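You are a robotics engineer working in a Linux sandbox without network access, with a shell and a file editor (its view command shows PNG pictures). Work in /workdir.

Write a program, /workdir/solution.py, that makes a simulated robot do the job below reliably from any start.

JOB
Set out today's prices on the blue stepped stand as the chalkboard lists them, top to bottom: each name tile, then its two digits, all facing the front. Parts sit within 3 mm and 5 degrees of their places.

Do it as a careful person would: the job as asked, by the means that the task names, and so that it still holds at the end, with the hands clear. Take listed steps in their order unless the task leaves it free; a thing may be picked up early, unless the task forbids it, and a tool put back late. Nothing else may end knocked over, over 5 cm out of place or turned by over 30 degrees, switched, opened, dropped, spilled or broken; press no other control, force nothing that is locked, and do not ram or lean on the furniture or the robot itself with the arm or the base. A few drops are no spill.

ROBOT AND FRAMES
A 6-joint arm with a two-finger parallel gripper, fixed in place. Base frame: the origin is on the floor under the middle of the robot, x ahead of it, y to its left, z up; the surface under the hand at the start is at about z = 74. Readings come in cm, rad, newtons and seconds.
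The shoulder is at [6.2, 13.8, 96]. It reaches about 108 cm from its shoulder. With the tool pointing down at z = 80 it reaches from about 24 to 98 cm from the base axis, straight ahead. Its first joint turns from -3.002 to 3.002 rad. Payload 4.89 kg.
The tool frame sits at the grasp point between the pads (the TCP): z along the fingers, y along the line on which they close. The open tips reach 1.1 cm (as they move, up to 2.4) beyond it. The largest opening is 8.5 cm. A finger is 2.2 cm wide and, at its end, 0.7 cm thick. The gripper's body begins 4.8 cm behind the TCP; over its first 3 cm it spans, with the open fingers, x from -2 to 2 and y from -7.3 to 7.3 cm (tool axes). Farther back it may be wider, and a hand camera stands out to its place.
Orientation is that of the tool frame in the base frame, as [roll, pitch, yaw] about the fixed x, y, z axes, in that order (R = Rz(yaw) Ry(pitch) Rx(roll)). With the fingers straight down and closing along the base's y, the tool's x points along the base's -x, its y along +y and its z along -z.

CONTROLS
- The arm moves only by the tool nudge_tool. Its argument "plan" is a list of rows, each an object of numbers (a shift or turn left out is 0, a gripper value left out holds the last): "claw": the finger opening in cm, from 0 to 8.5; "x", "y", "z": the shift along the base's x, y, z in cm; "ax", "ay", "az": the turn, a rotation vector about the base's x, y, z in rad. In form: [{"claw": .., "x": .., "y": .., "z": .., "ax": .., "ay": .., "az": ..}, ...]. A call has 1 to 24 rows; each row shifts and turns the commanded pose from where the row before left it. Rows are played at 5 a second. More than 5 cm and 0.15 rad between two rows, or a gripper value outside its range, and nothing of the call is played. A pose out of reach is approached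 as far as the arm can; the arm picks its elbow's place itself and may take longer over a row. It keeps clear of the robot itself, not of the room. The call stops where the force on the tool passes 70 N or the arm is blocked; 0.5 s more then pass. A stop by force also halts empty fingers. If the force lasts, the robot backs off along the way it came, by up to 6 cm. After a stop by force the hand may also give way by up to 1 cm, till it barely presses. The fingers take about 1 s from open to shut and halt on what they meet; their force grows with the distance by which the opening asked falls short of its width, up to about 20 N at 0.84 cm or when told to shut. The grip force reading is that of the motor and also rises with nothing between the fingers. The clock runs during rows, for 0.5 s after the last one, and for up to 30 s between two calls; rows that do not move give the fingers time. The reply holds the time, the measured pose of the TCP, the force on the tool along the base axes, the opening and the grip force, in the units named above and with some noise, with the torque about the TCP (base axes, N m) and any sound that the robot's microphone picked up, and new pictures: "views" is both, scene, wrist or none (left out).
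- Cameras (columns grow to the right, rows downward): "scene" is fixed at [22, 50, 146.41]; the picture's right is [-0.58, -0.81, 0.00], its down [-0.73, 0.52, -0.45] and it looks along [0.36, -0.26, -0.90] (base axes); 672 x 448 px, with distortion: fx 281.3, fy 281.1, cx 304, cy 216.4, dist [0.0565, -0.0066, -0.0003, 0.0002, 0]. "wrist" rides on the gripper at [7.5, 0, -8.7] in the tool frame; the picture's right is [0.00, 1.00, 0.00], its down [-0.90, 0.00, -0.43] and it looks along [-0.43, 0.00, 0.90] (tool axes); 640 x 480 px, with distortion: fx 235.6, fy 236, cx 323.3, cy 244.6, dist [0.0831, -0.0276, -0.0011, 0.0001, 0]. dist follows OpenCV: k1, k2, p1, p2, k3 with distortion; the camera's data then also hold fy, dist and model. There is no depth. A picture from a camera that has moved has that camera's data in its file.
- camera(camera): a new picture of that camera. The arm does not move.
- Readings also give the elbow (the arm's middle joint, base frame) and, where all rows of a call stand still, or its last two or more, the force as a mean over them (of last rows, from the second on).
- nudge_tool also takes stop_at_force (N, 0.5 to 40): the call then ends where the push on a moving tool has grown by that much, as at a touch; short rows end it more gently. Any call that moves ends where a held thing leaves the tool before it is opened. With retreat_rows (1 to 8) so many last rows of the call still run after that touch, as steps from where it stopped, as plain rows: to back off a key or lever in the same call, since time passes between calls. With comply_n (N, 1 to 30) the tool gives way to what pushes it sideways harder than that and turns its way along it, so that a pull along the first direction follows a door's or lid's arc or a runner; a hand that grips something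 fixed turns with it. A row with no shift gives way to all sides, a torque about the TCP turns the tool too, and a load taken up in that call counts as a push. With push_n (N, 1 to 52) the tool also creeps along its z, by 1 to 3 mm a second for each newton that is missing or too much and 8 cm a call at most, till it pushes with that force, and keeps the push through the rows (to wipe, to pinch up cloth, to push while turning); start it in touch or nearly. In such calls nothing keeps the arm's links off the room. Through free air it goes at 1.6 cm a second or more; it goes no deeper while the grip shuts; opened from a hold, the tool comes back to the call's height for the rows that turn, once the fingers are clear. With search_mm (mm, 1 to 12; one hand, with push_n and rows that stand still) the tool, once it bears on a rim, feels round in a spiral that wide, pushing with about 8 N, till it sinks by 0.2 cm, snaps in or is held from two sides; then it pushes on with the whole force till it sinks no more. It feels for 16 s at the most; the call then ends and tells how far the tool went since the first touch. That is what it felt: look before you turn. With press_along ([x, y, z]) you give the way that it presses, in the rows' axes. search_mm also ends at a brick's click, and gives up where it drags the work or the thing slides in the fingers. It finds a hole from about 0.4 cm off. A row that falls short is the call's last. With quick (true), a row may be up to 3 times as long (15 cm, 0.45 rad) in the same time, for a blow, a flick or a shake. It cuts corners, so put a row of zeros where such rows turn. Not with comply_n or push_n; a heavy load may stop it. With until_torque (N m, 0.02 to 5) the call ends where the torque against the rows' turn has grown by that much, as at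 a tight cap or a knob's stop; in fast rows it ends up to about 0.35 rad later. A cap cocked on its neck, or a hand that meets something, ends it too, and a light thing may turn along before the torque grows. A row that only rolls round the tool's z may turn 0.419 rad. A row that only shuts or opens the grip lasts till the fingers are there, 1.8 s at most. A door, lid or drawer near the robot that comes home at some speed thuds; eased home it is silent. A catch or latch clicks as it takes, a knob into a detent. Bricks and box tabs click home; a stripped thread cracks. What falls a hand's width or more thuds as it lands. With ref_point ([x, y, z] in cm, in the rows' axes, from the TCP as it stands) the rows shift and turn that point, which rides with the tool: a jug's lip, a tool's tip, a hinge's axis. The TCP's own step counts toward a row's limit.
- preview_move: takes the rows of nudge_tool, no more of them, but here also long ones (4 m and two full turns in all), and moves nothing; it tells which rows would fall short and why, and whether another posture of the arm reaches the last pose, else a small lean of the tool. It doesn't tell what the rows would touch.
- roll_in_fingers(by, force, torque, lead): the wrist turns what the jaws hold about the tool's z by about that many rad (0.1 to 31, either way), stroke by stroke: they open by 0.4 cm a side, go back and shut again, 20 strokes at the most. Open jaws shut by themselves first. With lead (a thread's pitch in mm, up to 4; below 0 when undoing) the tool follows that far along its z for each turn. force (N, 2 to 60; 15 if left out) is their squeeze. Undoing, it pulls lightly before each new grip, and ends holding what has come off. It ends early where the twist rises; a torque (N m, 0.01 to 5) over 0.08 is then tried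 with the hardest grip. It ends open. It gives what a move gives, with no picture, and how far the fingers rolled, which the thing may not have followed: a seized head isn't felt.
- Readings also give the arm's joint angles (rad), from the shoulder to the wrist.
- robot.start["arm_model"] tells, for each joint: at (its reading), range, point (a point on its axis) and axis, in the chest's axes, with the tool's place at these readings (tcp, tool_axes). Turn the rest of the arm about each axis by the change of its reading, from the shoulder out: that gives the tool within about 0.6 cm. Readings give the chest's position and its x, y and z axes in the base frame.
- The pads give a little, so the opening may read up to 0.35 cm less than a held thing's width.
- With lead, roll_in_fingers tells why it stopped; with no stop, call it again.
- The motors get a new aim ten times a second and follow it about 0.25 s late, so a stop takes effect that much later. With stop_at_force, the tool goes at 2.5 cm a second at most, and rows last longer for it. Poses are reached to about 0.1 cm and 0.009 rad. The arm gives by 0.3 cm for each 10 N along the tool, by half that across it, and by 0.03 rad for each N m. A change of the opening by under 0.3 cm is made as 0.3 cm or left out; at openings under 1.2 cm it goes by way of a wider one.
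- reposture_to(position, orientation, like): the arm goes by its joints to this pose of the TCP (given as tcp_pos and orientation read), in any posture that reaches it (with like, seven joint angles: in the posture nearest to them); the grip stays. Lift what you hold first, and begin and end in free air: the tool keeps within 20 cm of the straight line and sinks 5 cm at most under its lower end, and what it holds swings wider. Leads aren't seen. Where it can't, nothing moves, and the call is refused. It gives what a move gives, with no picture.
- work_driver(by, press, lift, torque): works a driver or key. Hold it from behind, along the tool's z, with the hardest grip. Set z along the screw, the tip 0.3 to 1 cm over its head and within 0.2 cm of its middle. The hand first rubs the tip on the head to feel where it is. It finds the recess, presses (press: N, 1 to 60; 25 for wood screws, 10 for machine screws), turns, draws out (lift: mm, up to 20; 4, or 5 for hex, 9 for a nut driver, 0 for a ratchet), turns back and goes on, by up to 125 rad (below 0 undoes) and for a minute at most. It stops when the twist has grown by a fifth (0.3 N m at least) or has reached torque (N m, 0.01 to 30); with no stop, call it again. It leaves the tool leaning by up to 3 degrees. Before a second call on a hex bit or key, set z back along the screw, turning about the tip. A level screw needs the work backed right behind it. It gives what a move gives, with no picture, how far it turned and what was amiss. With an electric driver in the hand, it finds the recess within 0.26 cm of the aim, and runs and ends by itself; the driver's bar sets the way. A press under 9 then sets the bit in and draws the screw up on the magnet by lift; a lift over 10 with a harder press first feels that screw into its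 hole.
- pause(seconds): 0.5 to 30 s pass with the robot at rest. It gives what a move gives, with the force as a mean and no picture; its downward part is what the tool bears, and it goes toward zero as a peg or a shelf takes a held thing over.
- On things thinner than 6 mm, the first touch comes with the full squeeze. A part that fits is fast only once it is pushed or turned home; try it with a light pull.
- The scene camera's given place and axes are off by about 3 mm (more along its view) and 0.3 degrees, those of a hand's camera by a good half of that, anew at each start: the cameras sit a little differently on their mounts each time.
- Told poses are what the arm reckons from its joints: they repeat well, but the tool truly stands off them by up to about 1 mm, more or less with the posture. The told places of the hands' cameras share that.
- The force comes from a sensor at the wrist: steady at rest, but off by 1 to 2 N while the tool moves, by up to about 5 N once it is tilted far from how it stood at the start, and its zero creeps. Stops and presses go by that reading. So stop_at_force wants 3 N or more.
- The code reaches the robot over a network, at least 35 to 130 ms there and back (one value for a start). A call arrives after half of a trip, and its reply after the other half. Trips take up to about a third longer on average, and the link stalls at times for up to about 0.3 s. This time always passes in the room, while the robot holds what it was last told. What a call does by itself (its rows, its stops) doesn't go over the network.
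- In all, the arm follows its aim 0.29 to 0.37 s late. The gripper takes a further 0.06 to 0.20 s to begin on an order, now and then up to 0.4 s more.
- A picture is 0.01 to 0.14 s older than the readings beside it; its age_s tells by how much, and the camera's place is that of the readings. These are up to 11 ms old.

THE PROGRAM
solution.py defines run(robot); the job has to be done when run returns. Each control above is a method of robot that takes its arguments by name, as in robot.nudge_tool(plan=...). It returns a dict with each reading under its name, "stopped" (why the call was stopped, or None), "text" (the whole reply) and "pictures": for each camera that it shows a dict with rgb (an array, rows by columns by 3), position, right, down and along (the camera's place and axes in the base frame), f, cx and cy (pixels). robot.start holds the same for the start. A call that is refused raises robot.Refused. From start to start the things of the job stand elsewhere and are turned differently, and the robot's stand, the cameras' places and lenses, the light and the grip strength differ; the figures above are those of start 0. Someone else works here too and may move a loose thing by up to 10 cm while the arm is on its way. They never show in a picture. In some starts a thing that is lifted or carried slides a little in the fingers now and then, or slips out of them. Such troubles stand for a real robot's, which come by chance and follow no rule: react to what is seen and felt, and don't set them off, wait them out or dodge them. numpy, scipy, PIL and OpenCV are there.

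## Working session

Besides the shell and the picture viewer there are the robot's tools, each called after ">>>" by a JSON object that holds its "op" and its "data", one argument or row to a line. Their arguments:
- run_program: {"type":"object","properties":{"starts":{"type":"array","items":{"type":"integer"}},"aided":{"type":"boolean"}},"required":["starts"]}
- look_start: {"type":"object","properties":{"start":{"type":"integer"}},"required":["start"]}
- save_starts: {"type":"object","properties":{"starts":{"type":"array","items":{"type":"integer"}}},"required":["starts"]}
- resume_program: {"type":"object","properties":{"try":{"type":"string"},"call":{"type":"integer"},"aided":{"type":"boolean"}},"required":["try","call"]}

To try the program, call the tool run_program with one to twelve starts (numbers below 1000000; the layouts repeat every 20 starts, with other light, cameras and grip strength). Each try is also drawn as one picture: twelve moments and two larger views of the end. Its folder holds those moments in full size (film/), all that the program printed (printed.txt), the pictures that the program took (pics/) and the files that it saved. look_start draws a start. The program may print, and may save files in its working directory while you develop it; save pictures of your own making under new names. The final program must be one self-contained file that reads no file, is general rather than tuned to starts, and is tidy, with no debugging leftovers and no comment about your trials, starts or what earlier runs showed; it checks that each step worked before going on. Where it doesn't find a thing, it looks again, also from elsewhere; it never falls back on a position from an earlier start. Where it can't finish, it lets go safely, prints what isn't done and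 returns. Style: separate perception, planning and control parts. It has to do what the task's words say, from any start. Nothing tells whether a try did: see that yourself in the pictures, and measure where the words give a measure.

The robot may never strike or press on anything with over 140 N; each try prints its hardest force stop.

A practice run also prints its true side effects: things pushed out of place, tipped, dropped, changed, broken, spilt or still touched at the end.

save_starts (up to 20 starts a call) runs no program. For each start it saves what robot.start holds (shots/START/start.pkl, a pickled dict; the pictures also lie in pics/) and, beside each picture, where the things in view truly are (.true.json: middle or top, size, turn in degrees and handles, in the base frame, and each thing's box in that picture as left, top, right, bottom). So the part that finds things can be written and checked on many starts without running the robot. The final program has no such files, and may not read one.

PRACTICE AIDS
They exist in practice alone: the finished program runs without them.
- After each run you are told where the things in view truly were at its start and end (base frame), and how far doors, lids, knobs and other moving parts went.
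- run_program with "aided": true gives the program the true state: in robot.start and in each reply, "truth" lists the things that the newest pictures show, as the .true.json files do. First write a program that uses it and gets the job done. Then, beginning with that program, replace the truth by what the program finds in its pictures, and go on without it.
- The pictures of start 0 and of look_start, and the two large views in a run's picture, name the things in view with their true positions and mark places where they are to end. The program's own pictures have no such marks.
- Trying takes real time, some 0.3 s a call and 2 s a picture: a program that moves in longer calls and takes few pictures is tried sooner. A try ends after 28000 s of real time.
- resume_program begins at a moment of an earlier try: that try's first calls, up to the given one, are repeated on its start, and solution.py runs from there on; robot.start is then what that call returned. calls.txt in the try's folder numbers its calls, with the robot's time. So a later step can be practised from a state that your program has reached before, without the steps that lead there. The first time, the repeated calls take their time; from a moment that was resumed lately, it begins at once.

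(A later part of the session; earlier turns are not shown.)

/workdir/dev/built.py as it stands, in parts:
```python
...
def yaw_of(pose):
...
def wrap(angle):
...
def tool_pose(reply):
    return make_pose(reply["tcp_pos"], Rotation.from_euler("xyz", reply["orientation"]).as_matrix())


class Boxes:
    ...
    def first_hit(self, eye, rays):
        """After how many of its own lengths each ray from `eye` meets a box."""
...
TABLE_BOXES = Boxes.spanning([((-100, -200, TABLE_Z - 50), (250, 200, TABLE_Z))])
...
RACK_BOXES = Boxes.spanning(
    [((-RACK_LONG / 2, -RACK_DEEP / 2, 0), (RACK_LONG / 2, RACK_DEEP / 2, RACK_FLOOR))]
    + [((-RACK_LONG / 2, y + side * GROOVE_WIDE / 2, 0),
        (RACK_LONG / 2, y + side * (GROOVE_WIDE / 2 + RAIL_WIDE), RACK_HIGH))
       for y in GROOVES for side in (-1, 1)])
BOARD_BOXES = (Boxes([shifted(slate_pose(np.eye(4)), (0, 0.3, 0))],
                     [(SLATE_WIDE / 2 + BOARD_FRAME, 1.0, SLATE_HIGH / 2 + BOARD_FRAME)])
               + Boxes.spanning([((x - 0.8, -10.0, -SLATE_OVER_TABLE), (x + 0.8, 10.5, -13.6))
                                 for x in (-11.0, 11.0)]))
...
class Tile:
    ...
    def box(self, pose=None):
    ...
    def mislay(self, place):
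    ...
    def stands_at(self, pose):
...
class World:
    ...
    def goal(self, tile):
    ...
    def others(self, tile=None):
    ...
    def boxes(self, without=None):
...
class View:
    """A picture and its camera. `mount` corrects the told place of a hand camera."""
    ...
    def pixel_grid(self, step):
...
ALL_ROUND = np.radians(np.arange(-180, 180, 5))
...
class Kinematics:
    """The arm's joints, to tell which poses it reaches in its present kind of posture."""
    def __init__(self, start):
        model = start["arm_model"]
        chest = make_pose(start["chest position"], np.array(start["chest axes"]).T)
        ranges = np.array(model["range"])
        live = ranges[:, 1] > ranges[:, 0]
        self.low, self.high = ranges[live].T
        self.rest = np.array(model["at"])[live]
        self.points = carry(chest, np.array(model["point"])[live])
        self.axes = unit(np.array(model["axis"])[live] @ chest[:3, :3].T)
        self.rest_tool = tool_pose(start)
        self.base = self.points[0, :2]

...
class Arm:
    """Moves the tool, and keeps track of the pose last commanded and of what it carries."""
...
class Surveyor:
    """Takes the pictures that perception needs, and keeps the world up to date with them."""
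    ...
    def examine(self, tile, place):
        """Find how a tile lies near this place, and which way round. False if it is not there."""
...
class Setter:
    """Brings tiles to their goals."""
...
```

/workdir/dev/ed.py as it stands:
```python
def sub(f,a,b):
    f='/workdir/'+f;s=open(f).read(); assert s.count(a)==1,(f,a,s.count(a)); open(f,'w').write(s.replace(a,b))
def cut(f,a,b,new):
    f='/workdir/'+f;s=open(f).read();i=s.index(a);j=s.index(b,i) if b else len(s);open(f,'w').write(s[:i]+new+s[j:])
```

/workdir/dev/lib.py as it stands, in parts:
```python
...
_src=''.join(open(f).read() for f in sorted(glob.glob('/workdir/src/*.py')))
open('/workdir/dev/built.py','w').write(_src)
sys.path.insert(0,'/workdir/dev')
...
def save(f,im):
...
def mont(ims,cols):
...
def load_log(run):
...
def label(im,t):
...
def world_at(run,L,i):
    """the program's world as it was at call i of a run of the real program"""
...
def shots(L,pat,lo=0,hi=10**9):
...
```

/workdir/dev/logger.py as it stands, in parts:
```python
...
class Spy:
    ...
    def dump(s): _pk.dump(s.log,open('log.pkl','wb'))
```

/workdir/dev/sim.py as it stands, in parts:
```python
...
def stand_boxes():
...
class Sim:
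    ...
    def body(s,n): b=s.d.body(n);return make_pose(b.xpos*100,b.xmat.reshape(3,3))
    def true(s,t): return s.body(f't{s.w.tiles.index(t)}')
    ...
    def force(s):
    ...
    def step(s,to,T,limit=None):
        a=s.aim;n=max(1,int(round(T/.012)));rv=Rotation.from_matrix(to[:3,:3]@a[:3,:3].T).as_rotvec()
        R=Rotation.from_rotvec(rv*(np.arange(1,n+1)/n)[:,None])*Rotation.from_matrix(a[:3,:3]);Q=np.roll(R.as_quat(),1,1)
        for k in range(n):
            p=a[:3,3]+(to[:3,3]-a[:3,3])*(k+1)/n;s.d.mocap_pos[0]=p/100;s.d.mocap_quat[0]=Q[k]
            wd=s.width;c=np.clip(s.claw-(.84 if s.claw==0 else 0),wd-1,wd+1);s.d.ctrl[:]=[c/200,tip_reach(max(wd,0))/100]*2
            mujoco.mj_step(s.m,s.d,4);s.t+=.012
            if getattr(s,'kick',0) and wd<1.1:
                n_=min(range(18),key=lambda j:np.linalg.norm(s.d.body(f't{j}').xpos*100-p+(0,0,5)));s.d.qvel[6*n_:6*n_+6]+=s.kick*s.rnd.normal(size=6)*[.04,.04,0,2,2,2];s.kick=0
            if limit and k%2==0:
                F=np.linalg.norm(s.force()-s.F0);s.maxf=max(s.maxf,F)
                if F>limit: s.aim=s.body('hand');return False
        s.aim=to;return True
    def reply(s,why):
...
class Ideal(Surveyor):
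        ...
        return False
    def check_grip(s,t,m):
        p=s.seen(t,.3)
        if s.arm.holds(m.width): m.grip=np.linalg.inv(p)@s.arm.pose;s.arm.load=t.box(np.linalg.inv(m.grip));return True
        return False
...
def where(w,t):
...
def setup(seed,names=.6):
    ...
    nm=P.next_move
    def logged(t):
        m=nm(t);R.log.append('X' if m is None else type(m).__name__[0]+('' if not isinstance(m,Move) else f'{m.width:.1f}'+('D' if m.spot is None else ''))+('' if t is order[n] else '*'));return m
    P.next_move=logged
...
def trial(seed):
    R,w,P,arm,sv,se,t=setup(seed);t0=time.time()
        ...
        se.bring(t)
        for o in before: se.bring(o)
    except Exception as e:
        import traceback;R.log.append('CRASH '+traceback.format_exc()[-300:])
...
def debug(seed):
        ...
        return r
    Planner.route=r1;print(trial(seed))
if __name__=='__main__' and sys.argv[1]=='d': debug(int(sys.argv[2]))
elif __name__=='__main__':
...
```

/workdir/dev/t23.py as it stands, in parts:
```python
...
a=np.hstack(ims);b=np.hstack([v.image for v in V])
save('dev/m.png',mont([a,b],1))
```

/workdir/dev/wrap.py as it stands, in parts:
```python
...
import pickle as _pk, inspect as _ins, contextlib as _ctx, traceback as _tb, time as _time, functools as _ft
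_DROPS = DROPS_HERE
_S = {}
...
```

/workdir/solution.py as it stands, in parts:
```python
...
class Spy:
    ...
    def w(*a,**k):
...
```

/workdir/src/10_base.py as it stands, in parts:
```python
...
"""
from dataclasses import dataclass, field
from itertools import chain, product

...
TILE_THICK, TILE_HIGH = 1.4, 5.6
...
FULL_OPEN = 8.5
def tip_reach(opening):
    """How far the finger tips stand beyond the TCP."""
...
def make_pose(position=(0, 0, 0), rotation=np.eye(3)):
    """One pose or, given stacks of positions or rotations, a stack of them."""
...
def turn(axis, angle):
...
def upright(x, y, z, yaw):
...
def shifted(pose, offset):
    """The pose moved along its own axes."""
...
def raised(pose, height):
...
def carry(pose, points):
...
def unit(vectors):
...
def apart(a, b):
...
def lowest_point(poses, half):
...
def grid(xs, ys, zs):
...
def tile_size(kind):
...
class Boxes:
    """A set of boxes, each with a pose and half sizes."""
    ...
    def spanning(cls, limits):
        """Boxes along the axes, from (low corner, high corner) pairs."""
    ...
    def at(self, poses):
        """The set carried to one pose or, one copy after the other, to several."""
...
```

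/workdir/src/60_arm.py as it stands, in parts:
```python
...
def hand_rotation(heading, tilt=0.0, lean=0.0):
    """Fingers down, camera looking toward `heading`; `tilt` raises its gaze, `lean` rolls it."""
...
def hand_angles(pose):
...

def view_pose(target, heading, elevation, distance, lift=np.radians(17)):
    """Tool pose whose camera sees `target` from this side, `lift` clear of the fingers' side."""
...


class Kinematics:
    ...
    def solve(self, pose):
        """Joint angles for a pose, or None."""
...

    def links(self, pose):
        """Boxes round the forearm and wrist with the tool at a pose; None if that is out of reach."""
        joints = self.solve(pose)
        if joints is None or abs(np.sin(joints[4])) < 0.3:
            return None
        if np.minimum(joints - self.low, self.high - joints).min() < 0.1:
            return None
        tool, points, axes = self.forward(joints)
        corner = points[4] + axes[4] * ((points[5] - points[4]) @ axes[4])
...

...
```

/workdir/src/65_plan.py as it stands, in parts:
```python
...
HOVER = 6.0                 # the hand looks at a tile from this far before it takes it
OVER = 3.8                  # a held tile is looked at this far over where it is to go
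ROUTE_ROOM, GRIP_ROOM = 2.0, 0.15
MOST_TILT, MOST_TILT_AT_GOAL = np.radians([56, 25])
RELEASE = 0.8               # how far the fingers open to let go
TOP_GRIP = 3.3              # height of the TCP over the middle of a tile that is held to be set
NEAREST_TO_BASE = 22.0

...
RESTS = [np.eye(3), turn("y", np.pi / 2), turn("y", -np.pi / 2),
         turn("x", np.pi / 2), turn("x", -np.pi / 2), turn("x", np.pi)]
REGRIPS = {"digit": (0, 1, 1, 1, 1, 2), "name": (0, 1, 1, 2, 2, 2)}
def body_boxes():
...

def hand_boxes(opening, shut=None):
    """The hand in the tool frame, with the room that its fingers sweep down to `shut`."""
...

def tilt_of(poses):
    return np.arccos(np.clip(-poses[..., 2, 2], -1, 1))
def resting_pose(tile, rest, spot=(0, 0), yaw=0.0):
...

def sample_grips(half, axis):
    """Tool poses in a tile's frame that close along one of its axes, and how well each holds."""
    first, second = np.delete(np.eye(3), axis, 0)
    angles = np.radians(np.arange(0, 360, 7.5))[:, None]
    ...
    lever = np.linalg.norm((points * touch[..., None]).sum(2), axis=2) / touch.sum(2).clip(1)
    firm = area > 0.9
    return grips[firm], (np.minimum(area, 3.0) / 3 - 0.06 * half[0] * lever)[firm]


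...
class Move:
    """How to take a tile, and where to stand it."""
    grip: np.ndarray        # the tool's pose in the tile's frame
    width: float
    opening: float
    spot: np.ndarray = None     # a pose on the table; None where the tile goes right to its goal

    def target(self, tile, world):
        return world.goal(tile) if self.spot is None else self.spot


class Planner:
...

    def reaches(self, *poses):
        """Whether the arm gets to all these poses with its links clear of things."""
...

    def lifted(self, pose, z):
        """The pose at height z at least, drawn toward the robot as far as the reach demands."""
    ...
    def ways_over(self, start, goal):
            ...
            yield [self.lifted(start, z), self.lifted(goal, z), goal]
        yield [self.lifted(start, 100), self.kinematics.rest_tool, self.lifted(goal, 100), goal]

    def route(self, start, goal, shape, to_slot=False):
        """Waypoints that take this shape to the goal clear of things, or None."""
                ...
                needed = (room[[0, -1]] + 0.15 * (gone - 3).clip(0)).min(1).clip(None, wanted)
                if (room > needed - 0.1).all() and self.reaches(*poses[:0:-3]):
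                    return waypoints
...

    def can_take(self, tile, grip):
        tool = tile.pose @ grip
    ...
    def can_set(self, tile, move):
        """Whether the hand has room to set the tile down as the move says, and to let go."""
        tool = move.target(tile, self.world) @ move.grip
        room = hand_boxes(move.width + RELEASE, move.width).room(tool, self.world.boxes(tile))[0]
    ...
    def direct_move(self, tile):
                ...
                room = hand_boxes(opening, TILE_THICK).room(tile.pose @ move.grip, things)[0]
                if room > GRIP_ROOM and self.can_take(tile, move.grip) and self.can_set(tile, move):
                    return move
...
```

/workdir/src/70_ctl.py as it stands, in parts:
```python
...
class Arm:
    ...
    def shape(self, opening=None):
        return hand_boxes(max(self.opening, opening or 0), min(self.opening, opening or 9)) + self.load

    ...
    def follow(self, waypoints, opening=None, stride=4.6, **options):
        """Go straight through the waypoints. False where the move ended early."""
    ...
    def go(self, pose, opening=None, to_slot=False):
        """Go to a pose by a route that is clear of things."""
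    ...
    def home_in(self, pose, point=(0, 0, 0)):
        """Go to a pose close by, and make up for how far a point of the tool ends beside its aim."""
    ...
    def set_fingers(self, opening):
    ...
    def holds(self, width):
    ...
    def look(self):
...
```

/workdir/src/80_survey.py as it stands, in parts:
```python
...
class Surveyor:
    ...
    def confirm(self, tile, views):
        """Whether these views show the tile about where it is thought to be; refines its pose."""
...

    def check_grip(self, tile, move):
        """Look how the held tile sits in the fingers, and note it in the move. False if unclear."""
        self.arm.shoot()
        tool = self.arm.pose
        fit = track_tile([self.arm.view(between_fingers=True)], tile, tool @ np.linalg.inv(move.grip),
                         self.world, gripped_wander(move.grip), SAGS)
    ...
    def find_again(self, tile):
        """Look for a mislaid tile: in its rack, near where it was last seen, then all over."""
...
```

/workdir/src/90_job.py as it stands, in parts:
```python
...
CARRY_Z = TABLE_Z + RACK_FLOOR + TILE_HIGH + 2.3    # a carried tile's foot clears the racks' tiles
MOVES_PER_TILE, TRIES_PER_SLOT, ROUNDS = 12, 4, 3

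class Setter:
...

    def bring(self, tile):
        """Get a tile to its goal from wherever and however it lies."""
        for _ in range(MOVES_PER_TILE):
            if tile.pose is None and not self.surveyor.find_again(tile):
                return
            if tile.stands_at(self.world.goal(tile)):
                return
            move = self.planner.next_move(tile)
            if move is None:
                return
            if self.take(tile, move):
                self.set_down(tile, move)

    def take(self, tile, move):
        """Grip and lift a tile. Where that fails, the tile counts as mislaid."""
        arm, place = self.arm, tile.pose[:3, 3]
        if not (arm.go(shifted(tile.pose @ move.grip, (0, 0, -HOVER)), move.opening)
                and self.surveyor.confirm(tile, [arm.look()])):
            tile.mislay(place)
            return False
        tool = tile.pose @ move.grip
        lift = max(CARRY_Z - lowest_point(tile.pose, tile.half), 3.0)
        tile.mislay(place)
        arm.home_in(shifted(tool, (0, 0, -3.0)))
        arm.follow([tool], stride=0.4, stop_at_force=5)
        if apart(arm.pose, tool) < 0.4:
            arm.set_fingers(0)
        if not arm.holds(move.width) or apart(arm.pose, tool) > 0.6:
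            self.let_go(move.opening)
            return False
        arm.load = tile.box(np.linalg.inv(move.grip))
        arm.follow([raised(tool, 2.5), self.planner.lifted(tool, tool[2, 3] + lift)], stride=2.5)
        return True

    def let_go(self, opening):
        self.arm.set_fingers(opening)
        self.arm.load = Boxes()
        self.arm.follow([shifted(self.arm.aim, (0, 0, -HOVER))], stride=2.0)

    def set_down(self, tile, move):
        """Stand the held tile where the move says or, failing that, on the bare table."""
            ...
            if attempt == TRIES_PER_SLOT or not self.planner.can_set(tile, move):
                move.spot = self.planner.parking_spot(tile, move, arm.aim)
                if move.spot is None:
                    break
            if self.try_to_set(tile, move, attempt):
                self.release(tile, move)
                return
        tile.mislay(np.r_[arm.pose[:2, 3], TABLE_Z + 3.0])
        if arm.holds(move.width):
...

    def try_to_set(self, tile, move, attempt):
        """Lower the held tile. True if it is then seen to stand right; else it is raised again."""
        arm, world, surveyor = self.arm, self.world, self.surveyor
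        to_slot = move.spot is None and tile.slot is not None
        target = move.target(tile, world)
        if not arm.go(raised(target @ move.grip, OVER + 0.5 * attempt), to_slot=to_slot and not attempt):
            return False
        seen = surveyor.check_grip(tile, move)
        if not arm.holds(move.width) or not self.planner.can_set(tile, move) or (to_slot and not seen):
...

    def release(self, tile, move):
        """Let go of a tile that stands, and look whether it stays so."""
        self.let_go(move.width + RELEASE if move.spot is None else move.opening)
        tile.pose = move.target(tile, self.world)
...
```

```bash
cd /workdir/dev && python - <<'E'
from ed import *
# reach margins
sub('src/60_arm.py','''    def links(self, pose):
        """Boxes round the forearm and wrist with the tool at a pose; None if that is out of reach."""
        joints = self.solve(pose)
        if joints is None or abs(np.sin(joints[4])) < 0.3:
            return None
        if np.minimum(joints - self.low, self.high - joints).min() < 0.1:
            return None
''','''    def links(self, pose, margin=0.12):
        """Boxes round the forearm and wrist with the tool at a pose; None if out of reach."""
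        joints = self.solve(pose)
        if joints is None or abs(np.sin(joints[4])) < 0.2 + margin:
            return None
        if np.minimum(joints - self.low, self.high - joints).min() < margin:
            return None
''')
cut('src/65_plan.py','    def reaches(self','    def lifted','''    def reaches(self, *poses, margin=0.12):
        """Whether the arm gets to all these poses, its joints `margin` inside their ranges."""
        things = self.world.boxes()
        for pose in poses:
            wrist = carry(pose, (0, 0, -24.0))
            if np.linalg.norm(wrist[:2] - self.kinematics.base) < NEAREST_TO_BASE + 20 * margin:
                return False
            links = self.kinematics.links(pose, margin)
            if links is None or links.gaps(things).min() < 0.5:
                return False
        return True

''')
sub('src/65_plan.py','NEAREST_TO_BASE = 22.0','NEAREST_TO_BASE = 20.0')
sub('src/65_plan.py','self.reaches(*poses[:0:-3])','self.reaches(*poses[:0:-3], margin=0.03)')
cut('src/65_plan.py','        yield [self.lifted(start, 100), self.kinematics.rest_tool','    def route','''        for rise, z in product((4.0, 0.0), (100.0, 110.0)):
            first, last = (self.lifted(levelled(pose), z) for pose in (start, goal))
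            for middle in ([], [self.kinematics.rest_tool]):
                yield [raised(start, rise), first, *middle, last, raised(goal, rise), goal]

''')
sub('src/60_arm.py','def view_pose(','''def levelled(pose):
    return make_pose(pose[:3, 3], hand_rotation(hand_angles(pose)[0]))


def view_pose(''')
# moves
sub('src/65_plan.py','''    """How to take a tile, and where to stand it."""
    grip: np.ndarray        # the tool's pose in the tile's frame
''','''    """How to take a tile, and where to stand it."""
    tile: Tile
    grip: np.ndarray            # the tool's pose in the tile's frame
''')
sub('src/65_plan.py','''    def target(self, tile, world):
        return world.goal(tile) if self.spot is None else self.spot
''','''    def target(self, world):
        return world.goal(self.tile) if self.spot is None else self.spot


@dataclass
class Shove:
    """A level push of a tile with the shut fingers."""
    tile: Tile
    tool: np.ndarray            # where the tool starts, in the tile's frame
    way: np.ndarray             # how far it goes from there
    shift: np.ndarray           # how far that takes the tile
''')
s=open('/workdir/src/65_plan.py').read()
s=s[:s.index('    def can_take(')]
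s+='''    def can_come_to(self, tool):
        return self.reaches(tool, shifted(tool, (0, 0, -HOVER)))

    def can_set(self, move):
        """Whether the hand has room to set the tile down as the move says, and to let go."""
        tool = move.target(self.world) @ move.grip
        hand = hand_boxes(move.width + RELEASE, move.width)
        most_tilt = MOST_TILT_AT_GOAL if move.spot is None else MOST_TILT + 0.1
        return (hand.room(tool, self.world.boxes(move.tile))[0] > -0.05
                and tilt_of(tool) < most_tilt and self.reaches(tool, raised(tool, OVER)))

    def next_move(self, tile, misses=0):
        """What to do next to get a tile to its goal, or None. Misses change the order of means."""
        means = [self.direct_move, self.regrip_move, self.freeing_shove, self.clearing_move,
                 self.any_shove]
        first = misses // 2 % len(means)
        moves = (plan(tile) for plan in means[first:] + means[:first])
        return next((move for move in moves if move is not None), None)

    def direct_move(self, tile):
        """The move that takes a tile from the top and sets it at its goal."""
        if not tile.up_known or tile.pose[2, 2] < np.cos(MOST_TILT):
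            return None
        things = self.world.boxes(tile)
        for along in np.array([0, 0.2, -0.2, 0.4, -0.4]) * tile.half[0]:
            for opening, side in ((3.4, 1), (3.4, -1), (2.4, 1), (2.4, -1)):
                grip = make_pose((along, 0, TOP_GRIP), np.diag([side, -side, -1.0]))
                move, tool = Move(tile, grip, TILE_THICK, opening), tile.pose @ grip
                room = hand_boxes(opening, TILE_THICK).room([tool, shifted(tool, (0, 0, -3))], things)
                if room.min() > GRIP_ROOM and self.can_come_to(tool) and self.can_set(move):
                    return move
        return None

    def grips(self, tile, pose, least_room=GRIP_ROOM, thinning=1):
        """Sets of grips that have room with the tile at a pose: poses, merits, width, opening."""
        things = self.world.boxes(tile).near(pose[:3, 3], 25.0)
        for axis in np.flatnonzero(2 * tile.half < FULL_OPEN - 1.5):
            width = 2 * tile.half[axis]
            grips, merits = (values[::thinning] for values in sample_grips(tile.kind, axis))
            fits = tilt_of(pose @ grips) < MOST_TILT
            fits[fits] = finger_boxes(width + PLAYS[0], width).room(pose @ grips[fits], things, 0.8) > least_room
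            for play in PLAYS:
                grips, merits = grips[fits], merits[fits]
                tools, hand = pose @ grips, hand_boxes(width + play, width)
                room = np.minimum(hand.room(tools, things, 0.8),
                                  hand.room(shifted(tools, (0, 0, -3)), things, 0.8))
                fits = room > least_room
                if fits.any():
                    total = merits + room + 0.5 * play - 0.5 * tilt_of(tools) ** 2
                    yield grips[fits], total[fits], width, width + play

    def ranked_rests(self, tile, grip_sets, haste):
        """Moves and the rests in which they can stand the tile, the best first."""
        options = []
        for grips, merits, width, opening in grip_sets:
            for rest, regrips in zip(RESTS, REGRIPS[tile.kind]):
                tools = resting_pose(tile, rest) @ grips
                fits = ((tilt_of(tools) < MOST_TILT)
                        & (hand_boxes(opening, width).room(tools, TABLE_BOXES) > GRIP_ROOM))
                scores = (merits - 0.5 * tilt_of(tools) ** 2 - haste * regrips
                          + self.random.normal(0, 0.03, len(grips)))
                options += [(score, Move(tile, grip, width, opening), rest)
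                            for score, grip in zip(scores[fits], grips[fits])]
        return [option[1:] for option in sorted(options, key=lambda option: -option[0])]

    def regrip_move(self, tile):
        """A move that stands a tile on the bare table, nearer to upright if it can.

        Where the tile is hemmed in, a sure grip counts most; where it lies free, progress.
        """
        haste = 1.0 + max(tile.box().gaps(self.world.things(tile))[0], 0)
        tried = set()
        for move, rest in self.ranked_rests(tile, self.grips(tile, tile.pose), haste):
            key = (move.grip[:3, :3].tobytes(), rest.tobytes())
            if key not in tried and self.can_come_to(tile.pose @ move.grip):
                move.spot = self.free_spot(move, rest, tile.pose @ move.grip)
                if move.spot is not None:
                    return move
            tried.add(key)
        return None

    def can_be_gripped(self, tile, pose):
        return any(self.can_come_to(pose @ grip)
                   for grips, merits, _, _ in self.grips(tile, pose, 0.3, thinning=7)
                   for grip in grips[np.argsort(-merits)[:20:4]])

    def clearing_move(self, tile):
        """A move that takes away a neighbour which keeps the fingers from a tile."""
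        gaps = [(other.box().gaps(tile.box(), 9.0)[0], other) for other in self.world.others(tile)]
        near = [other for gap, other in sorted(gaps, key=lambda entry: entry[0]) if gap < 7.0]
        for group in chain(combinations(near, 1), combinations(near[:4], 2)):
            rest = [other for other in self.world.tiles if other not in group]
            planner = Planner(self.kinematics, replace(self.world, tiles=rest))
            if planner.can_be_gripped(tile, tile.pose) or planner.freeing_shove(tile):
                for other in group:
                    move = self.regrip_move(other)
                    if move is not None:
                        return move
        return None

    def slides(self, tile):
        """Level ways that a tile can slide: each a direction and the free length."""
        frames = [tile.pose, self.world.stand, *self.world.racks.values()]
        axes = [axis for axis in tile.pose[:3, :3].T if abs(axis[2]) < 0.7]
        axes.append(min(frames[1:], key=lambda frame: apart(frame, tile.pose))[:3, 0])
        things, steps = self.world.boxes(tile), np.arange(0, 18.0)
        for way in unit(np.array(axes) * (1, 1, 0)):
            for direction in (way, -way):
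                gaps = tile.box().room(make_pose(steps[:, None] * direction), things)
                free = np.cumprod(gaps > min(gaps[0], 0) - 0.25).sum() - 1
                if free >= 2:
                    yield direction, free

    def shove(self, tile, direction, length):
        """The best way to push a tile so, or None."""
        length = min(length, LONGEST_SHOVE)
        heading = np.arctan2(direction[1], direction[0])
        frame = upright(*tile.pose[:3, 3], heading)
        back, side, up = np.abs(frame[:3, :3].T @ tile.pose[:3, :3]) @ tile.half
        tips = grid(-back - np.array([1.5, 2.1]), np.linspace(-0.75, 0.75, 7) * side,
                    np.arange(0.2 - up, up - 0.3, 0.3))
        rotations = [turn("y", tilt) @ hand_rotation(quarter * np.pi / 2)
                     for tilt in (0, -0.35, 0.35, 0.7) for quarter in range(4)]
        tools = shifted(frame @ make_pose(tips[:, None], np.array(rotations)), (0, 0, -tip_reach(0)))
        tools, tips = tools.reshape(-1, 4, 4), np.repeat(tips, len(rotations), 0)
        hand, things = hand_boxes(0.0), self.world.boxes(tile).near(tile.pose[:3, 3], 30.0)
        run_up = hand.room(tools, tile.box())
        touching = make_pose((run_up[:, None] + 0.5) * direction) @ tools
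        overlap = -finger_boxes(0.0).room(touching, tile.box())
        fits = (run_up > 0.3) & (run_up < 1.2) & (overlap > 0.3)
        tools, tips, run_up, overlap = tools[fits], tips[fits], run_up[fits], overlap[fits]
        passed = [shifted(tools, (0, 0, -3))] + [make_pose(gone * direction) @ tools
                                                 for gone in np.linspace(0, length + 1.0, 5)]
        room = np.min([hand.room(poses, things, 0.6) for poses in passed], 0)
        scores = (2 * room + 2 * overlap - 0.8 * np.abs(tips[:, 1]) / side - 0.3 * tips[:, 2]
                  - 0.5 * tilt_of(tools) + self.random.normal(0, 0.05, len(tools)))
        for index in [index for index in np.argsort(-scores) if room[index] > GRIP_ROOM][:40]:
            tool, way = tools[index], (run_up[index] + length) * direction
            if self.can_come_to(tool) and self.can_come_to(make_pose(way) @ tool):
                return Shove(tile, np.linalg.inv(tile.pose) @ tool, way, length * direction)
        return None

    def freeing_shove(self, tile):
        """A push toward the nearest place where a tile can be gripped."""
        slides = list(self.slides(tile))
        for length in (2, 3, 4, 6, 8, 11, 14, 17):
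            for direction, free in slides:
                pose = make_pose(length * direction) @ tile.pose
                if length <= free and self.can_be_gripped(tile, pose):
                    shove = self.shove(tile, direction, length + 0.5)
                    if shove is not None:
                        return shove
        return None

    def any_shove(self, tile):
        """A push that at least makes a tile lie in another way."""
        headings = self.random.uniform(-np.pi, np.pi, 12)
        ways = list(self.slides(tile)) + [(turn("z", heading)[:, 0], 1.5) for heading in headings]
        shoves = (self.shove(tile, *way) for way in ways)
        return next((shove for shove in shoves if shove is not None), None)

    def parking_spot(self, move, tool):
        """Where to stand a tile that is already in the hand, or None."""
        held = (move.grip[None], np.zeros(1), move.width, move.width + RELEASE)
        spots = (self.free_spot(move, rest, tool)
                 for _, rest in self.ranked_rests(move.tile, [held], 3.0))
        return next((spot for spot in spots if spot is not None), None)

    def free_spot(self, move, rest, tool):
        """A pose on the bare table before the stand for a tile held so, in this rest; or None."""
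        tile = move.tile
        places = carry(self.world.stand, grid(np.arange(-14, 27, 5), (-11, -14, -17), [0]))
        spots = np.array([resting_pose(tile, rest, place, yaw)
                          for place in places for yaw in ALL_ROUND[::4]])
        tools = spots @ move.grip
        things = self.world.things(tile)
        around = tile.box(np.eye(4)).room(spots, things, 10.0)
        swing = Rotation.from_matrix(tools[:, :3, :3] @ tool[:3, :3].T).magnitude()
        # The next grip is easiest where it closes along the line from the robot to the tile.
        closing = 1 if abs(rest[2, 1]) < 0.5 else 0 if tile.kind == "digit" else 2
        radial = (spots[:, :2, closing] * unit(spots[:, :2, 3])).sum(1)
        scores = (0.3 * around + np.abs(radial) + 0.3 * radial - 0.3 * swing
                  + self.random.normal(0, 0.1, len(spots))
                  - 0.03 * np.linalg.norm(tools[:, :3, 3] - tool[:3, 3], axis=1))
        fits = (around > 4.0) & (hand_boxes(move.opening).room(tools, things) > ROUTE_ROOM)
        for index in [index for index in np.argsort(-scores) if fits[index]][:60]:
            if self.can_come_to(tools[index]) and self.reaches(raised(tools[index], OVER)):
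                return spots[index]
        return None

'''
open('/workdir/src/65_plan.py','w').write(s)
cut('src/65_plan.py','def hand_boxes','def tilt_of','''def finger_boxes(opening, shut=None, parts=1):
    """The fingers in the tool frame, from the pads back, with the room they sweep to `shut`."""
    shut = opening if shut is None else shut
    inner, outer, tip = shut / 2, opening / 2, tip_reach(shut)
    pieces = ((1.1, 0.8, tip - 3.8, tip), (1.9, 1.6, -4.8, tip - 3.8), (1.3, 3.2, -7.0, tip - 4.6))
    return Boxes.spanning([((-wide, side * inner, back), (wide, side * (outer + thick), front))
                           for wide, thick, back, front in pieces[:parts] for side in (-1, 1)])


def hand_boxes(opening, shut=None):
    return body_boxes() + finger_boxes(opening, shut, parts=3)


''')
sub('src/65_plan.py','''def sample_grips(half, axis):
    """Tool poses in a tile's frame that close along one of its axes, and how well each holds."""
''','''@cache
def sample_grips(kind, axis):
    """Tool poses in a tile's frame that close along one of its axes, and how well each holds."""
    half = tile_size(kind) / 2
''')
sub('src/65_plan.py','''    firm = area > 0.9
''','''    firm = area > 0.9
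    firm[firm] = body_boxes().room(grips[firm], Boxes(np.eye(4), half)) > 0.4
''')
sub('src/65_plan.py','''TOP_GRIP = 3.3 ''','''PLAYS = (0.6, 1.0, 1.8)     # by how much the fingers may be wider than a tile as they come
LONGEST_SHOVE = 4.5
TOP_GRIP = 3.3 ''')
sub('src/10_base.py','from dataclasses import dataclass, field\nfrom itertools import chain, product','from dataclasses import dataclass, field, replace\nfrom functools import cache\nfrom itertools import chain, combinations, product')

s=open('/workdir/src/90_job.py').read()
a,b=s.index('    def bring('),s.index('    def let_go(')
s=s[:a]+'''    def bring(self, tile):
        """Get a tile to its goal from wherever and however it lies."""
        misses = 0
        for _ in range(MOVES_PER_TILE):
            if tile.pose is None and not self.surveyor.find_again(tile):
                return
            if tile.stands_at(self.world.goal(tile)):
                return
            move = self.planner.next_move(tile, misses)
            if move is None:
                return
            done = self.shove(move) if isinstance(move, Shove) else self.take(move)
            misses = 0 if done else misses + 1
            if done and isinstance(move, Move):
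                self.set_down(move)
            if move.tile.pose is None and move.tile is not tile:
                self.surveyor.find_again(move.tile)

    def come_to(self, tile, grip, opening):
        """Look at a tile from close by, then bring the fingers to it. Returns the pose aimed at.

        Returns None where the tile is not seen as thought. Either way it then counts as mislaid.
        """
        arm, tool = self.arm, None
        if (arm.go(shifted(tile.pose @ grip, (0, 0, -HOVER)), opening)
                and self.surveyor.confirm(tile, [arm.look()])):
            tool = tile.pose @ grip
            arm.home_in(shifted(tool, (0, 0, -3.0)))
            arm.follow([tool], stride=0.4, stop_at_force=5)
        tile.mislay(tile.pose[:3, 3])
        return tool

    def shove(self, shove):
        """Push a tile along. True if the fingers went all the way."""
        arm, tile = self.arm, shove.tile
        tool = self.come_to(tile, shove.tool, 0.0)
        if tool is None:
            return False
        done = apart(arm.pose, tool) < 0.3 and arm.follow(
            [make_pose(shove.way) @ arm.aim], stride=0.4, stop_at_force=4)
        arm.follow([make_pose(-0.4 * unit(shove.way)) @ arm.aim])
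        arm.follow([shifted(arm.aim, (0, 0, -HOVER))], stride=2.0)
        tile.mislay(tile.last_seen + done * shove.shift)
        return done

    def take(self, move):
        """Grip and lift a tile. True if the fingers got hold of it."""
        arm, tile = self.arm, move.tile
        lift = max(CARRY_Z - lowest_point(tile.pose, tile.half), 3.0)
        tool = self.come_to(tile, move.grip, move.opening)
        if tool is None:
            return False
        if apart(arm.pose, tool) < 0.4:
            arm.set_fingers(0)
        if not arm.holds(move.width) or apart(arm.pose, tool) > 0.6:
            self.let_go(move.opening)
            return False
        arm.load = tile.box(np.linalg.inv(move.grip))
        arm.follow([raised(tool, 2.5), self.planner.lifted(tool, tool[2, 3] + lift)], stride=2.5)
        return True

'''+s[b:]
for x,y in (('def set_down(self, tile, move)','def set_down(self, move)'),('can_set(tile, move)','can_set(move)'),('parking_spot(tile, move,','parking_spot(move,'),('try_to_set(tile, move,','try_to_set(move,'),('try_to_set(self, tile, move,','try_to_set(self, move,'),('release(tile, move)','release(move)'),('release(self, tile, move)','release(self, move)'),('move.target(tile, world)','move.target(world)'),('move.target(tile, self.world)','move.target(self.world)'),('check_grip(tile, move)','check_grip(move)'),
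 ('        tile.mislay(np.r_[arm.pose[:2, 3]','        move.tile.mislay(np.r_[arm.pose[:2, 3]'),('arm, world, surveyor = self.arm, self.world, self.surveyor','arm, world, surveyor, tile = self.arm, self.world, self.surveyor, move.tile'),
 ('        self.let_go(move.width + RELEASE if','        tile = move.tile\n        self.let_go(move.width + RELEASE if'),('MOVES_PER_TILE, TRIES_PER_SLOT, ROUNDS = 12','MOVES_PER_TILE, TRIES_PER_SLOT, ROUNDS = 20')):
    assert x in s,x;s=s.replace(x,y)
open('/workdir/src/90_job.py','w').write(s)
sub('src/80_survey.py','def check_grip(self, tile, move):','def check_grip(self, move):')
sub('src/80_survey.py','        tool = self.arm.pose\n','        tile, tool = move.tile, self.arm.pose\n')
sub('src/70_ctl.py','''        return hand_boxes(max(self.opening, opening or 0), min(self.opening, opening or 9)) + self.load''','''        """The hand and its load, with the room that the fingers sweep to another opening."""
        openings = [self.opening] if opening is None else [self.opening, opening]
        return hand_boxes(max(openings), min(openings)) + self.load''')
sub('dev/sim.py','def check_grip(s,t,m):\n        p=','def check_grip(s,m):\n        t=m.tile;p=')
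sub('dev/sim.py',"def logged(t):\n        m=nm(t);","def logged(t,k=0):\n        m=nm(t,k);")
sub('dev/sim.py',"+('' if t is order[n] else '*'))","+('' if m.tile is order[n] else '*'))")
sub('dev/sim.py',"        for o in before: se.bring(o)\n","        for o in before: se.bring(o)\n")
E
cd /workdir && time OMP_NUM_THREADS=1 timeout 570 python dev/sim.py 0 200
```

```text
3 name False True M1.4D found stand [0.1, 1.1, 2.0] up[0.01, -0.69, 0.72] S found stand [0.0, 1.1, 2.0] up[0.01, -0.65, 0.76] S found stand [0.0, 1.1, 2.0] up[0.0, -0.62, 0.79] S found stand [-0.0, 1.1, 1.9] up[-0.01, -0.61, 0.79] S found stand [0.0, 1.2, 2.0] up[0.01, -0.59, 0.81] S found stand [0.0, 1.2, 2.0] up[0.0, -0.57, 0.82] S found stand  251 18 19
5 name False True M1.4D found stand [-0.1, 1.1, 2.0] up[0.01, -0.6, 0.8] S found stand [-0.1, 1.1, 2.0] up[-0.0, -0.59, 0.8] S found stand [-0.1, 1.2, 2.0] up[-0.01, -0.58, 0.82] S found stand [-0.1, 1.2, 2.0] up[0.0, -0.58, 0.82] S found stand [-0.1, 1.2, 2.0] up[0.0, -0.58, 0.81] S found stand [-0.1, 1.2, 2.0] up[0.01, -0.58, 0.82] S found stan 243 11 18
32 name False True M1.4D found stand [-1.1, -4.2, -0.7] up[0.0, -0.79, 0.62] S found stand [-1.0, -5.3, -2.3] up[-0.0, -1.0, -0.0] S found stand [-1.6, -5.0, -2.3] up[-0.0, -1.0, -0.0] S found stand [-1.5, -5.0, -2.3] up[-0.0, -1.0, -0.0] S found stand [-1.5, -5.0, -2.3] up[-0.0, -1.0, 0.0] S found stand [-1.6, -5.0, -2.3] up[0.0, -1.0, -0.0] S fo 234 14 90
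102 name False True M1.4D found table [-13.3, 3.6, -2.3] up[-0.0, -1.0, 0.0] S found name [7.6, -12.0, 0.7] up[0.0, -1.0, 0.0] S found name [8.6, -11.5, 0.7] up[0.0, -1.0, -0.0] S found name [8.6, -11.6, 0.7] up[0.0, -1.0, -0.0] S found name [8.6, -11.6, 0.7] up[-0.0, -1.0, -0.0] S found name [8.7, -11.5, 0.7] up[-0.0, -1.0, 0.0] S found name [8.7, 215 19 43
179 name False True M1.4D found name [-6.4, 2.3, 2.1] up[-0.0, -0.95, -0.31] S found name [-2.0, 2.5, 2.2] up[-0.0, -0.96, -0.28] M1.4* S found name [-2.2, 2.5, 2.1] up[-0.0, -0.95, -0.3] S found name [-2.3, 2.5, 2.1] up[0.0, -0.95, -0.3] S found name [0.2, 2.5, 2.1] up[0.0, -0.96, -0.29] S found name [0.9, 2.4, 2.1] up[0.0, -0.95, -0.31] S found n 267 6 56
190 name False True M1.4D found stand [-0.0, 1.0, 2.2] up[0.01, -0.75, 0.66] S found stand [0.0, 1.0, 2.1] up[-0.0, -0.74, 0.68] S found stand [0.1, 1.0, 2.0] up[-0.01, -0.71, 0.71] S found stand [-0.2, 1.1, 2.0] up[-0.0, -0.68, 0.74] S found stand [-0.2, 1.1, 2.0] up[-0.0, -0.67, 0.74] S found stand [-0.2, 1.1, 2.0] up[0.0, -0.61, 0.79] S found st 223 20 15
200 drops 148 ok 194 maxf>20 [0, 43] moves [ 0 80 64 11 22  9  3  3  0  1  0  0  1  0  0  0  0  0  0  0  6]
real	5m48.906s
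user	11m10.276s
sys	0m0.496s
```

```bash
cd /workdir && python - <<'E'
import sys;sys.path.insert(0,'dev')
from ed import *
sub('dev/sim.py',"    Planner.route=r1;","""    sh=Setter.shove;N=[0]
    def sh1(s,m):
        t=m.tile;tool=t.pose@m.tool;print('SHOVE tip',carry(m.tool,(0,0,2.4)).round(1),'z',(m.tool[:3,2]).round(2),'y',m.tool[:3,1].round(2),'way',(m.way@t.pose[:3,:3]).round(1),where(s.world,t));r=sh(s,m);N[0]+=1
        if N[0]>int(os.environ.get('N',3)): sys.exit()
        return r
    Setter.shove=sh1
    Planner.route=r1;""")
sub('dev/sim.py',"                if F>limit: s.aim","                if F>limit and len(sys.argv)>1 and sys.argv[1]=='d': print('   contacts',sorted({tuple(s.m.geom(int(x)).name or s.m.body(int(s.m.geom_bodyid[x])).name for x in g) for g in s.d.contact.geom if np.isin(s.m.geom_bodyid[g],s.hb).any()}),s.force().round(1))\n                if F>limit: s.aim")
E
for s in 32 179; do N=3 python dev/sim.py d $s | grep -E "SHOVE|contacts|shove/follow.*force|come_to/follow.*force|NO ROUTE" | cut -c1-200; echo; done
```

```text
SHOVE tip [-0.   2.   4.5] z [-0.    0.79 -0.62] y [-1. -0. -0.] way [ 0.  -3.4 -4.3] stand [-1.1, -4.2, -0.7] up[0.0, -0.79, 0.62]
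SHOVE tip [ 6.1 -0.1 -3.8] z [0. 1. 0.] y [-0.73  0.    0.68] way [-1.6  0.   1.5] stand [-1.0, -5.3, -2.3] up[-0.0, -1.0, -0.0]
   contacts [('t3', 'pad1')] [-2.3 -6.3  0.3]
bring/sh1/shove/follow 6 force [46.4 34.4 77.2] -0.15 [-0.1 -0.4 -0. ] 7
SHOVE tip [-6.1 -0.1 -4.6] z [0. 1. 0.] y [ 0.74  0.   -0.67] way [ 1.7 -0.   1.8] stand [-1.6, -5.0, -2.3] up[-0.0, -1.0, -0.0]
   contacts [('t3', 'pad0')] [-7.1 -2.6  0.2]
bring/sh1/shove/follow 7 force [38.2 41.6 77.2] -0.15 [-0.6 -0.2 -0. ] 8
SHOVE tip [-0.8 -0.1 -5. ] z [0. 1. 0.] y [-0.99  0.    0.16] way [ 0.4 -0.   2.5] stand [-1.5, -5.0, -2.3] up[-0.0, -1.0, -0.0]
   contacts [('t3', 'pad1')] [-8.3 -5.6  0.4]
bring/sh1/shove/follow 7 force [41.6 38.2 77.2] -0.15 [-3. -3.  0.] 10

SHOVE tip [-7.1 -0.4 -0.1] z [-0.34  0.89  0.29] y [ 0.   -0.31  0.95] way [ 5.2 -0.  -0. ] name [-6.4, 2.3, 2.1] up[-0.0, -0.95, -0.31]
   contacts [('t2', 'pad0'), ('t2', 'pad1')] [-1.5  2.6  4. ]
SHOVE tip [6.5 0.7 1. ] z [0.   0.96 0.28] y [-0.   -0.28  0.96] way [-4.9  0.   0. ] name [-2.0, 2.5, 2.2] up[-0.0, -0.96, -0.28]
   contacts [('t1', 'pad0'), ('t1', 'pad1')] [ 1.1 -3.2  2.3]
bring/sh1/shove/follow 13 force [44.  73.7 77.6] -0.15 [0. 0. 0.] 5
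SHOVE tip [6.5 0.5 0.9] z [0.   0.95 0.3 ] y [-0.   -0.3   0.95] way [-4.9  0.   0. ] name [-2.2, 2.5, 2.1] up[-0.0, -0.95, -0.3]
   contacts [('t1', 'pad0'), ('t1', 'pad1')] [ 1.1 -3.7  2.6]
bring/sh1/shove/follow 13 force [43.8 73.8 77.8] -0.15 [0. 0. 0.] 5
SHOVE tip [-6.5 -0.2 -0.1] z [-0.    0.95  0.3 ] y [-0.   -0.3   0.95] way [4.9 0.  0. ] name [-2.3, 2.5, 2.1] up[0.0, -0.95, -0.3]
   contacts [('t1', 'pad0'), ('t1', 'pad1')] [-3.   3.1  2.6]
bring/sh1/shove/follow 13 force [38.7 81.9 78.8] -0.15 [0. 0. 0.] 5
```

```bash
cd /workdir && cat > dev/draw.py <<'E'
from sim import *
def picture(B,cols,target,heading,el,dist=38,size=400):
    g=turn('z',heading)@(np.cos(el),0,-np.sin(el));r=turn('z',heading)@(0,-1,0)
    v=View(dict(rgb=np.zeros((size,size,3)),position=target-dist*g,right=r,down=np.cross(g,r),along=g,f=size*1.1,cx=size/2,cy=size/2))
    rays=v.rays(v.pixel_grid(1).reshape(-1,2));best=np.full(len(rays),np.inf);im=np.zeros((len(rays),3))
    for p,h,c in zip(B.poses,B.halves,cols):
        if np.linalg.norm(np.maximum(np.abs(carry(np.linalg.inv(p),target))-h,0))>30: continue
        d=Boxes(p,h).first_hit(v.eye,rays);m=d<best
        if m.any():
            best[m]=d[m];l=carry(np.linalg.inv(p),v.eye+rays[m]*d[m,None]);k=np.abs(np.abs(l)-h).argmin(1)
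            n=p[:3,:3].T[k]*np.sign(l[np.arange(len(k)),k])[:,None];im[m]=np.array(c)*(.6+.4*(n@unit(np.array([-.3,.5,.8]))))[:,None]
    return im.reshape(size,size,3)
def scene(R,w,t,hand=True):
    parts=[(TABLE_BOXES,(190,160,110)),(stand_boxes().at(w.stand),(60,90,220)),(BOARD_BOXES.at(w.board),(60,60,60)),(RACK_BOXES.at(list(w.racks.values())),(130,80,50))]
    parts+=[(o.box(R.true(o)),(255,60,60) if o is t else (240,220,60) if o.kind=='digit' else (60,200,90)) for o in w.tiles]
    if hand: parts.append((hand_boxes(max(R.width,0)).at(R.body('hand')),(200,200,200)))
    return sum((b for b,c in parts),Boxes()),[c for b,c in parts for _ in b.poses]
if __name__=='__main__':
    ims=[]
    for a in sys.argv[1:]:
        seed,n=map(int,a.split(':'));R,w,P,arm,sv,se,t=setup(seed)
        R.slip=int(R.rnd.choice([2,3,R.rnd.integers(4,26)],p=[.1,.2,.7]));f=sv.find_again;k=[0]
        def g(o):
            r=f(o);k[0]+=1
            if k[0]>=n: raise StopIteration
            return r
        sv.find_again=g
        try: se.bring(t)
        except StopIteration: pass
        pickle.dump((w,w.tiles.index(t)),open(f'/tmp/w{seed}.pkl','wb'))
        ims.append(label(picture(*scene(R,w,t,False),R.true(t)[:3,3],yaw_of(w.stand)+2.0,1.0),a))
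    save('dev/m.png',mont(ims,4))
E
python dev/draw.py 32:2 102:2 179:3 3:1 && echo ok
```

```text
ok
```

View /workdir/dev/m.png

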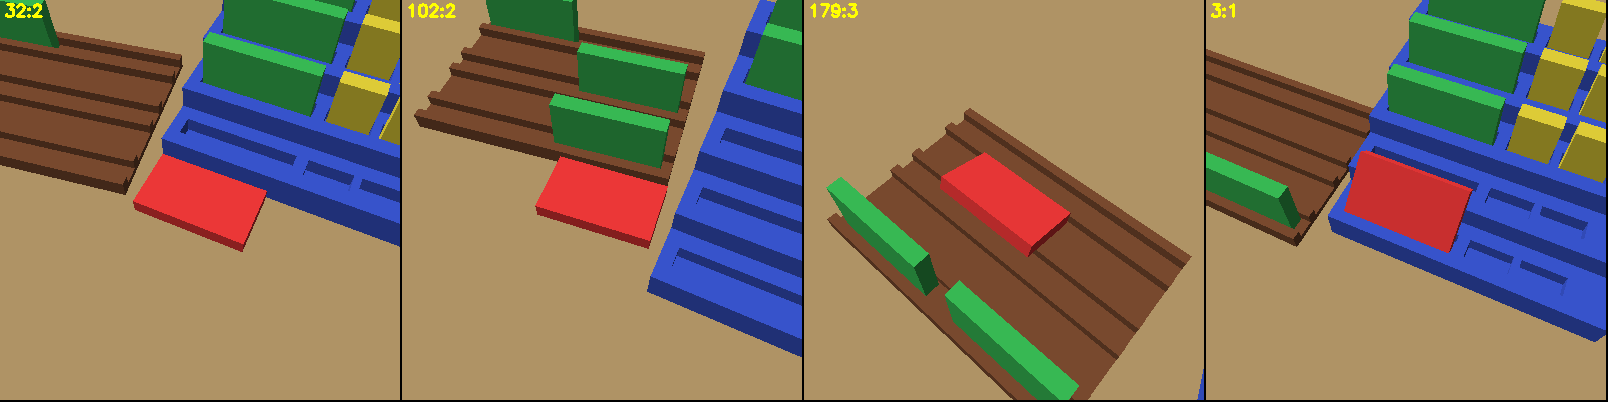

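```bash
cd /workdir && cat > dev/resume.py <<'E'
"""usage: resume.py run picture_call body.py : builds a dev solution that starts with the world of an earlier try"""
import sys,base64,zlib
from lib import *
run,i,body=sys.argv[1],int(sys.argv[2]),open(sys.argv[3]).read()
L=load_log(run);i=shots(L,'.',i)[0];w,s=world_at(run,L,i)
st={k:v for k,v in L[0].items() if k in('arm_model','chest position','chest axes','tcp_pos','orientation')}
blob=dict(w=dict(w.__dict__,tiles=[dict(t.__dict__,paint=t.paint.astype(np.float16)) for t in w.tiles]),mount=s['mount'],st=st)
src=open('/workdir/dev/built.py').read()+f'''
import base64,zlib,pickle
_B=pickle.loads(zlib.decompress(base64.b64decode({base64.b64encode(zlib.compress(pickle.dumps(blob))).decode()!r})))
def run(robot):
    world=World(**_B['w']);world.tiles=[Tile(**dict(t,paint=t['paint'].astype(float))) for t in world.tiles]
    planner=Planner(Kinematics(_B['st']),world);arm=Arm(robot,planner);arm.mount=_B['mount']
    surveyor=Surveyor(arm,world);setter=Setter(arm,planner,surveyor,world)
'''+''.join('    '+l+'\n' for l in body.split('\n'))+open('/workdir/dev/wrap.py').read().replace('DROPS_HERE','None')
open('/workdir/solution.py','w').write(src);print('picture call',i)
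E
cat > /tmp/body.py <<'E'
t=world.tiles[0]
t.mislay((30.4,57.1,75.5))
surveyor.examine(t,t.last_seen)
away=-world.racks['name'][:3,1]
for n,(force,d,op,az) in enumerate(((3,away*4.,0.,0),(3,away*3.,3.5,0),(5,world.racks['name'][:3,0]*3.,3.5,0),(3,away*0.,3.5,.4))):
    top=t.pose[:3,3]+(0,0,.75)
    tool=make_pose(top+(0,0,tip_reach(op)),hand_rotation(yaw_of(world.racks['name'])+np.pi/2))
    arm.go(raised(tool,5),op);arm.follow([raised(tool,1.)]);arm.follow([raised(tool,-.5)],stride=.2,stop_at_force=3)
    p0=arm.pose
    arm.play([dict(z=0.)]*2+[dict(x=d[0]/8,y=d[1]/8,az=az/8)]*8,push_n=force);print('DRAG',force,(arm.pose-p0)[:3,3].round(2),arm.reply['wrist_force'],arm.reply['stopped'])
    arm.aim=arm.pose;arm.follow([raised(arm.aim,6)])
    old=t.pose;t.mislay(old[:3,3]+d);surveyor.examine(t,t.last_seen);print('TILE moved',(t.pose-old)[:3,3].round(2))
E
cd dev && python resume.py 011_start2 219 /tmp/body.py; grep -n "" ../runs/011_start2/calls.txt | sed -n '218,222p' | cut -c1-120
```

```text
picture call 219
218:218 379.1 s nudge_tool
219:219 380.0 s nudge_tool
220:220 385.6 s nudge_tool
221:221 386.5 s nudge_tool
222:222 388.0 s nudge_tool
```

>>> {"op": "resume_program", "data": {
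  "try": "011_start2",
  "call": 219
}}

```text
start 2: the program ran to its end; ended at 485 s after 50 calls; force stops 0; side effects: none; picture: runs/012_start2/film.png
truly, at the start (base frame, cm): lime name tile middle [33.4, 59.9, 77.4], turned -36.0 degrees; orange name tile middle [44.0, 52.4, 77.4], turned -36.0 degrees; tomato name tile middle [37.5, 65.6, 77.4], turned -36.0 degrees; onion name tile middle [48.1, 58.1, 77.4], turned -36.0 degrees; cassava name tile middle [52.1, 63.7, 77.4], turned -36.0 degrees; number five tile middle [60.9, 9.1, 77.4], turned -23.0 degrees; number three tile middle [66.9, 6.6, 77.4], turned -23.0 degrees; number zero tile middle [73.0, 4.0, 77.4], turned -23.0 degrees; number eight tile middle [79.1, 1.4, 77.4], turned -23.0 degrees; number two tile middle [63.6, 15.6, 77.4], turned -23.0 degrees; number five tile middle [69.7, 13.0, 77.4], turned -23.0 degrees; number seven tile middle [75.7, 10.4, 77.4], turned -23.0 degrees; number eight tile middle [81.8, 7.8, 77.4], turned -23.0 degrees; number four tile middle [72.4, 19.4, 77.4], turned -23.0 degrees; number five tile middle [78.5, 16.8, 77.4], turned -23.0 degrees; cabbage name tile middle [41.6, 71.3, 77.4], turned -36.0 degrees
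truly, at the end (base frame, cm): lime name tile middle [30.4, 52.1, 74.7], turned -34.0 degrees; orange name tile middle [44.0, 52.4, 77.4], turned -36.0 degrees; tomato name tile middle [61.1, 48.6, 87.2], turned -45.0 degrees; onion name tile middle [48.1, 58.1, 77.4], turned -36.0 degrees; cassava name tile middle [58.0, 45.5, 85.0], turned -45.0 degrees; number five tile middle [60.9, 9.1, 77.4], turned -23.0 degrees; number three tile middle [66.9, 6.6, 77.4], turned -23.0 degrees; number zero tile middle [73.0, 4.0, 77.4], turned -23.0 degrees; number eight tile middle [79.1, 1.4, 77.4], turned -23.0 degrees; number two tile middle [67.0, 36.5, 85.0], turned -45.0 degrees; number five tile middle [70.2, 39.6, 87.2], turned -45.0 degrees; number seven tile middle [75.7, 10.4, 77.4], turned -23.0 degrees; number eight tile middle [66.9, 42.8, 87.2], turned -45.0 degrees; number four tile middle [63.8, 39.7, 85.0], turned -45.0 degrees; number five tile middle [78.5, 16.8, 77.4], turned -23.0 degrees; produce tile rack middle [42.8, 61.8, 74.8], turned -36.0 degrees
TILE moved [0.03 0.06 0.  ]
END clock 484.5 calls 51
```

```bash
cd /workdir && grep -E "DRAG|TILE|solve_tile|STOP|CRASH" runs/012_start2/out.txt | cut -c1-200
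```

```text
  [6] solve_tile n0(2, 0) 3 views share 0.90 n194 fill 1.00 (30.39,57.15,75.53,y144.5,up[0.01, 0.94, 0.34]) gap -0.12 1.3s
    [9] STOP start 399.9 stopped in row 5: the force on the tool changed by as much as was aske [30.44, 57.09, 79.09] [-0.4, 0.1, 0.4] 0.0
DRAG 3 [-2.37 -3.27 -0.81] [-0.4, -0.5, -0.3] None
  [17] solve_tile n0(2, 0) 3 views share 0.89 n203 fill 1.00 (29.73,56.22,74.59,y144.6,up[-0.01, 1.0, 0.03]) gap -0.23 1.1s
TILE moved [-0.66 -0.93 -0.83]
    [20] STOP start 423.2 stopped in row 8: the force on the tool changed by as much as was aske [29.75, 56.13, 77.72] [-0.1, -0.1, 0.5] 3.56
DRAG 3 [-1.72 -2.39 -0.01] [0.0, 0.9, 2.7] None
  [28] solve_tile n0(2, 0) 3 views share 0.89 n221 fill 1.00 (28.00,53.86,74.70,y144.4,up[0.0, 1.0, 0.02]) gap -0.06 1.3s
TILE moved [-1.73 -2.36 -0.  ]
    [31] STOP start 446.2 stopped in row 7: the force on the tool changed by as much as was aske [27.95, 53.9, 77.72] [-0.5, -0.1, 0.0] 3.49
DRAG 5 [ 2.36 -1.74 -0.01] [-2.6, 1.2, 5.7] None
  [39] solve_tile n0(2, 0) 3 views share 0.90 n223 fill 1.00 (30.33,52.09,74.67,y144.5,up[0.01, 1.0, 0.01]) gap -0.10 1.2s
TILE moved [ 2.33 -1.77 -0.  ]
    [42] STOP start 469.0 stopped in row 7: the force on the tool changed by as much as was aske [30.38, 51.98, 77.71] [-0.4, 0.1, -0.1] 3.56
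DRAG 3 [0.01 0.03 0.  ] [-0.9, 0.6, 2.5] None
  [50] solve_tile n0(2, 0) 3 views share 0.96 n233 fill 1.00 (30.37,52.15,74.61,y146.1,up[0.01, 1.0, 0.02]) gap -0.18 1.3s
TILE moved [0.03 0.06 0.  ]
```

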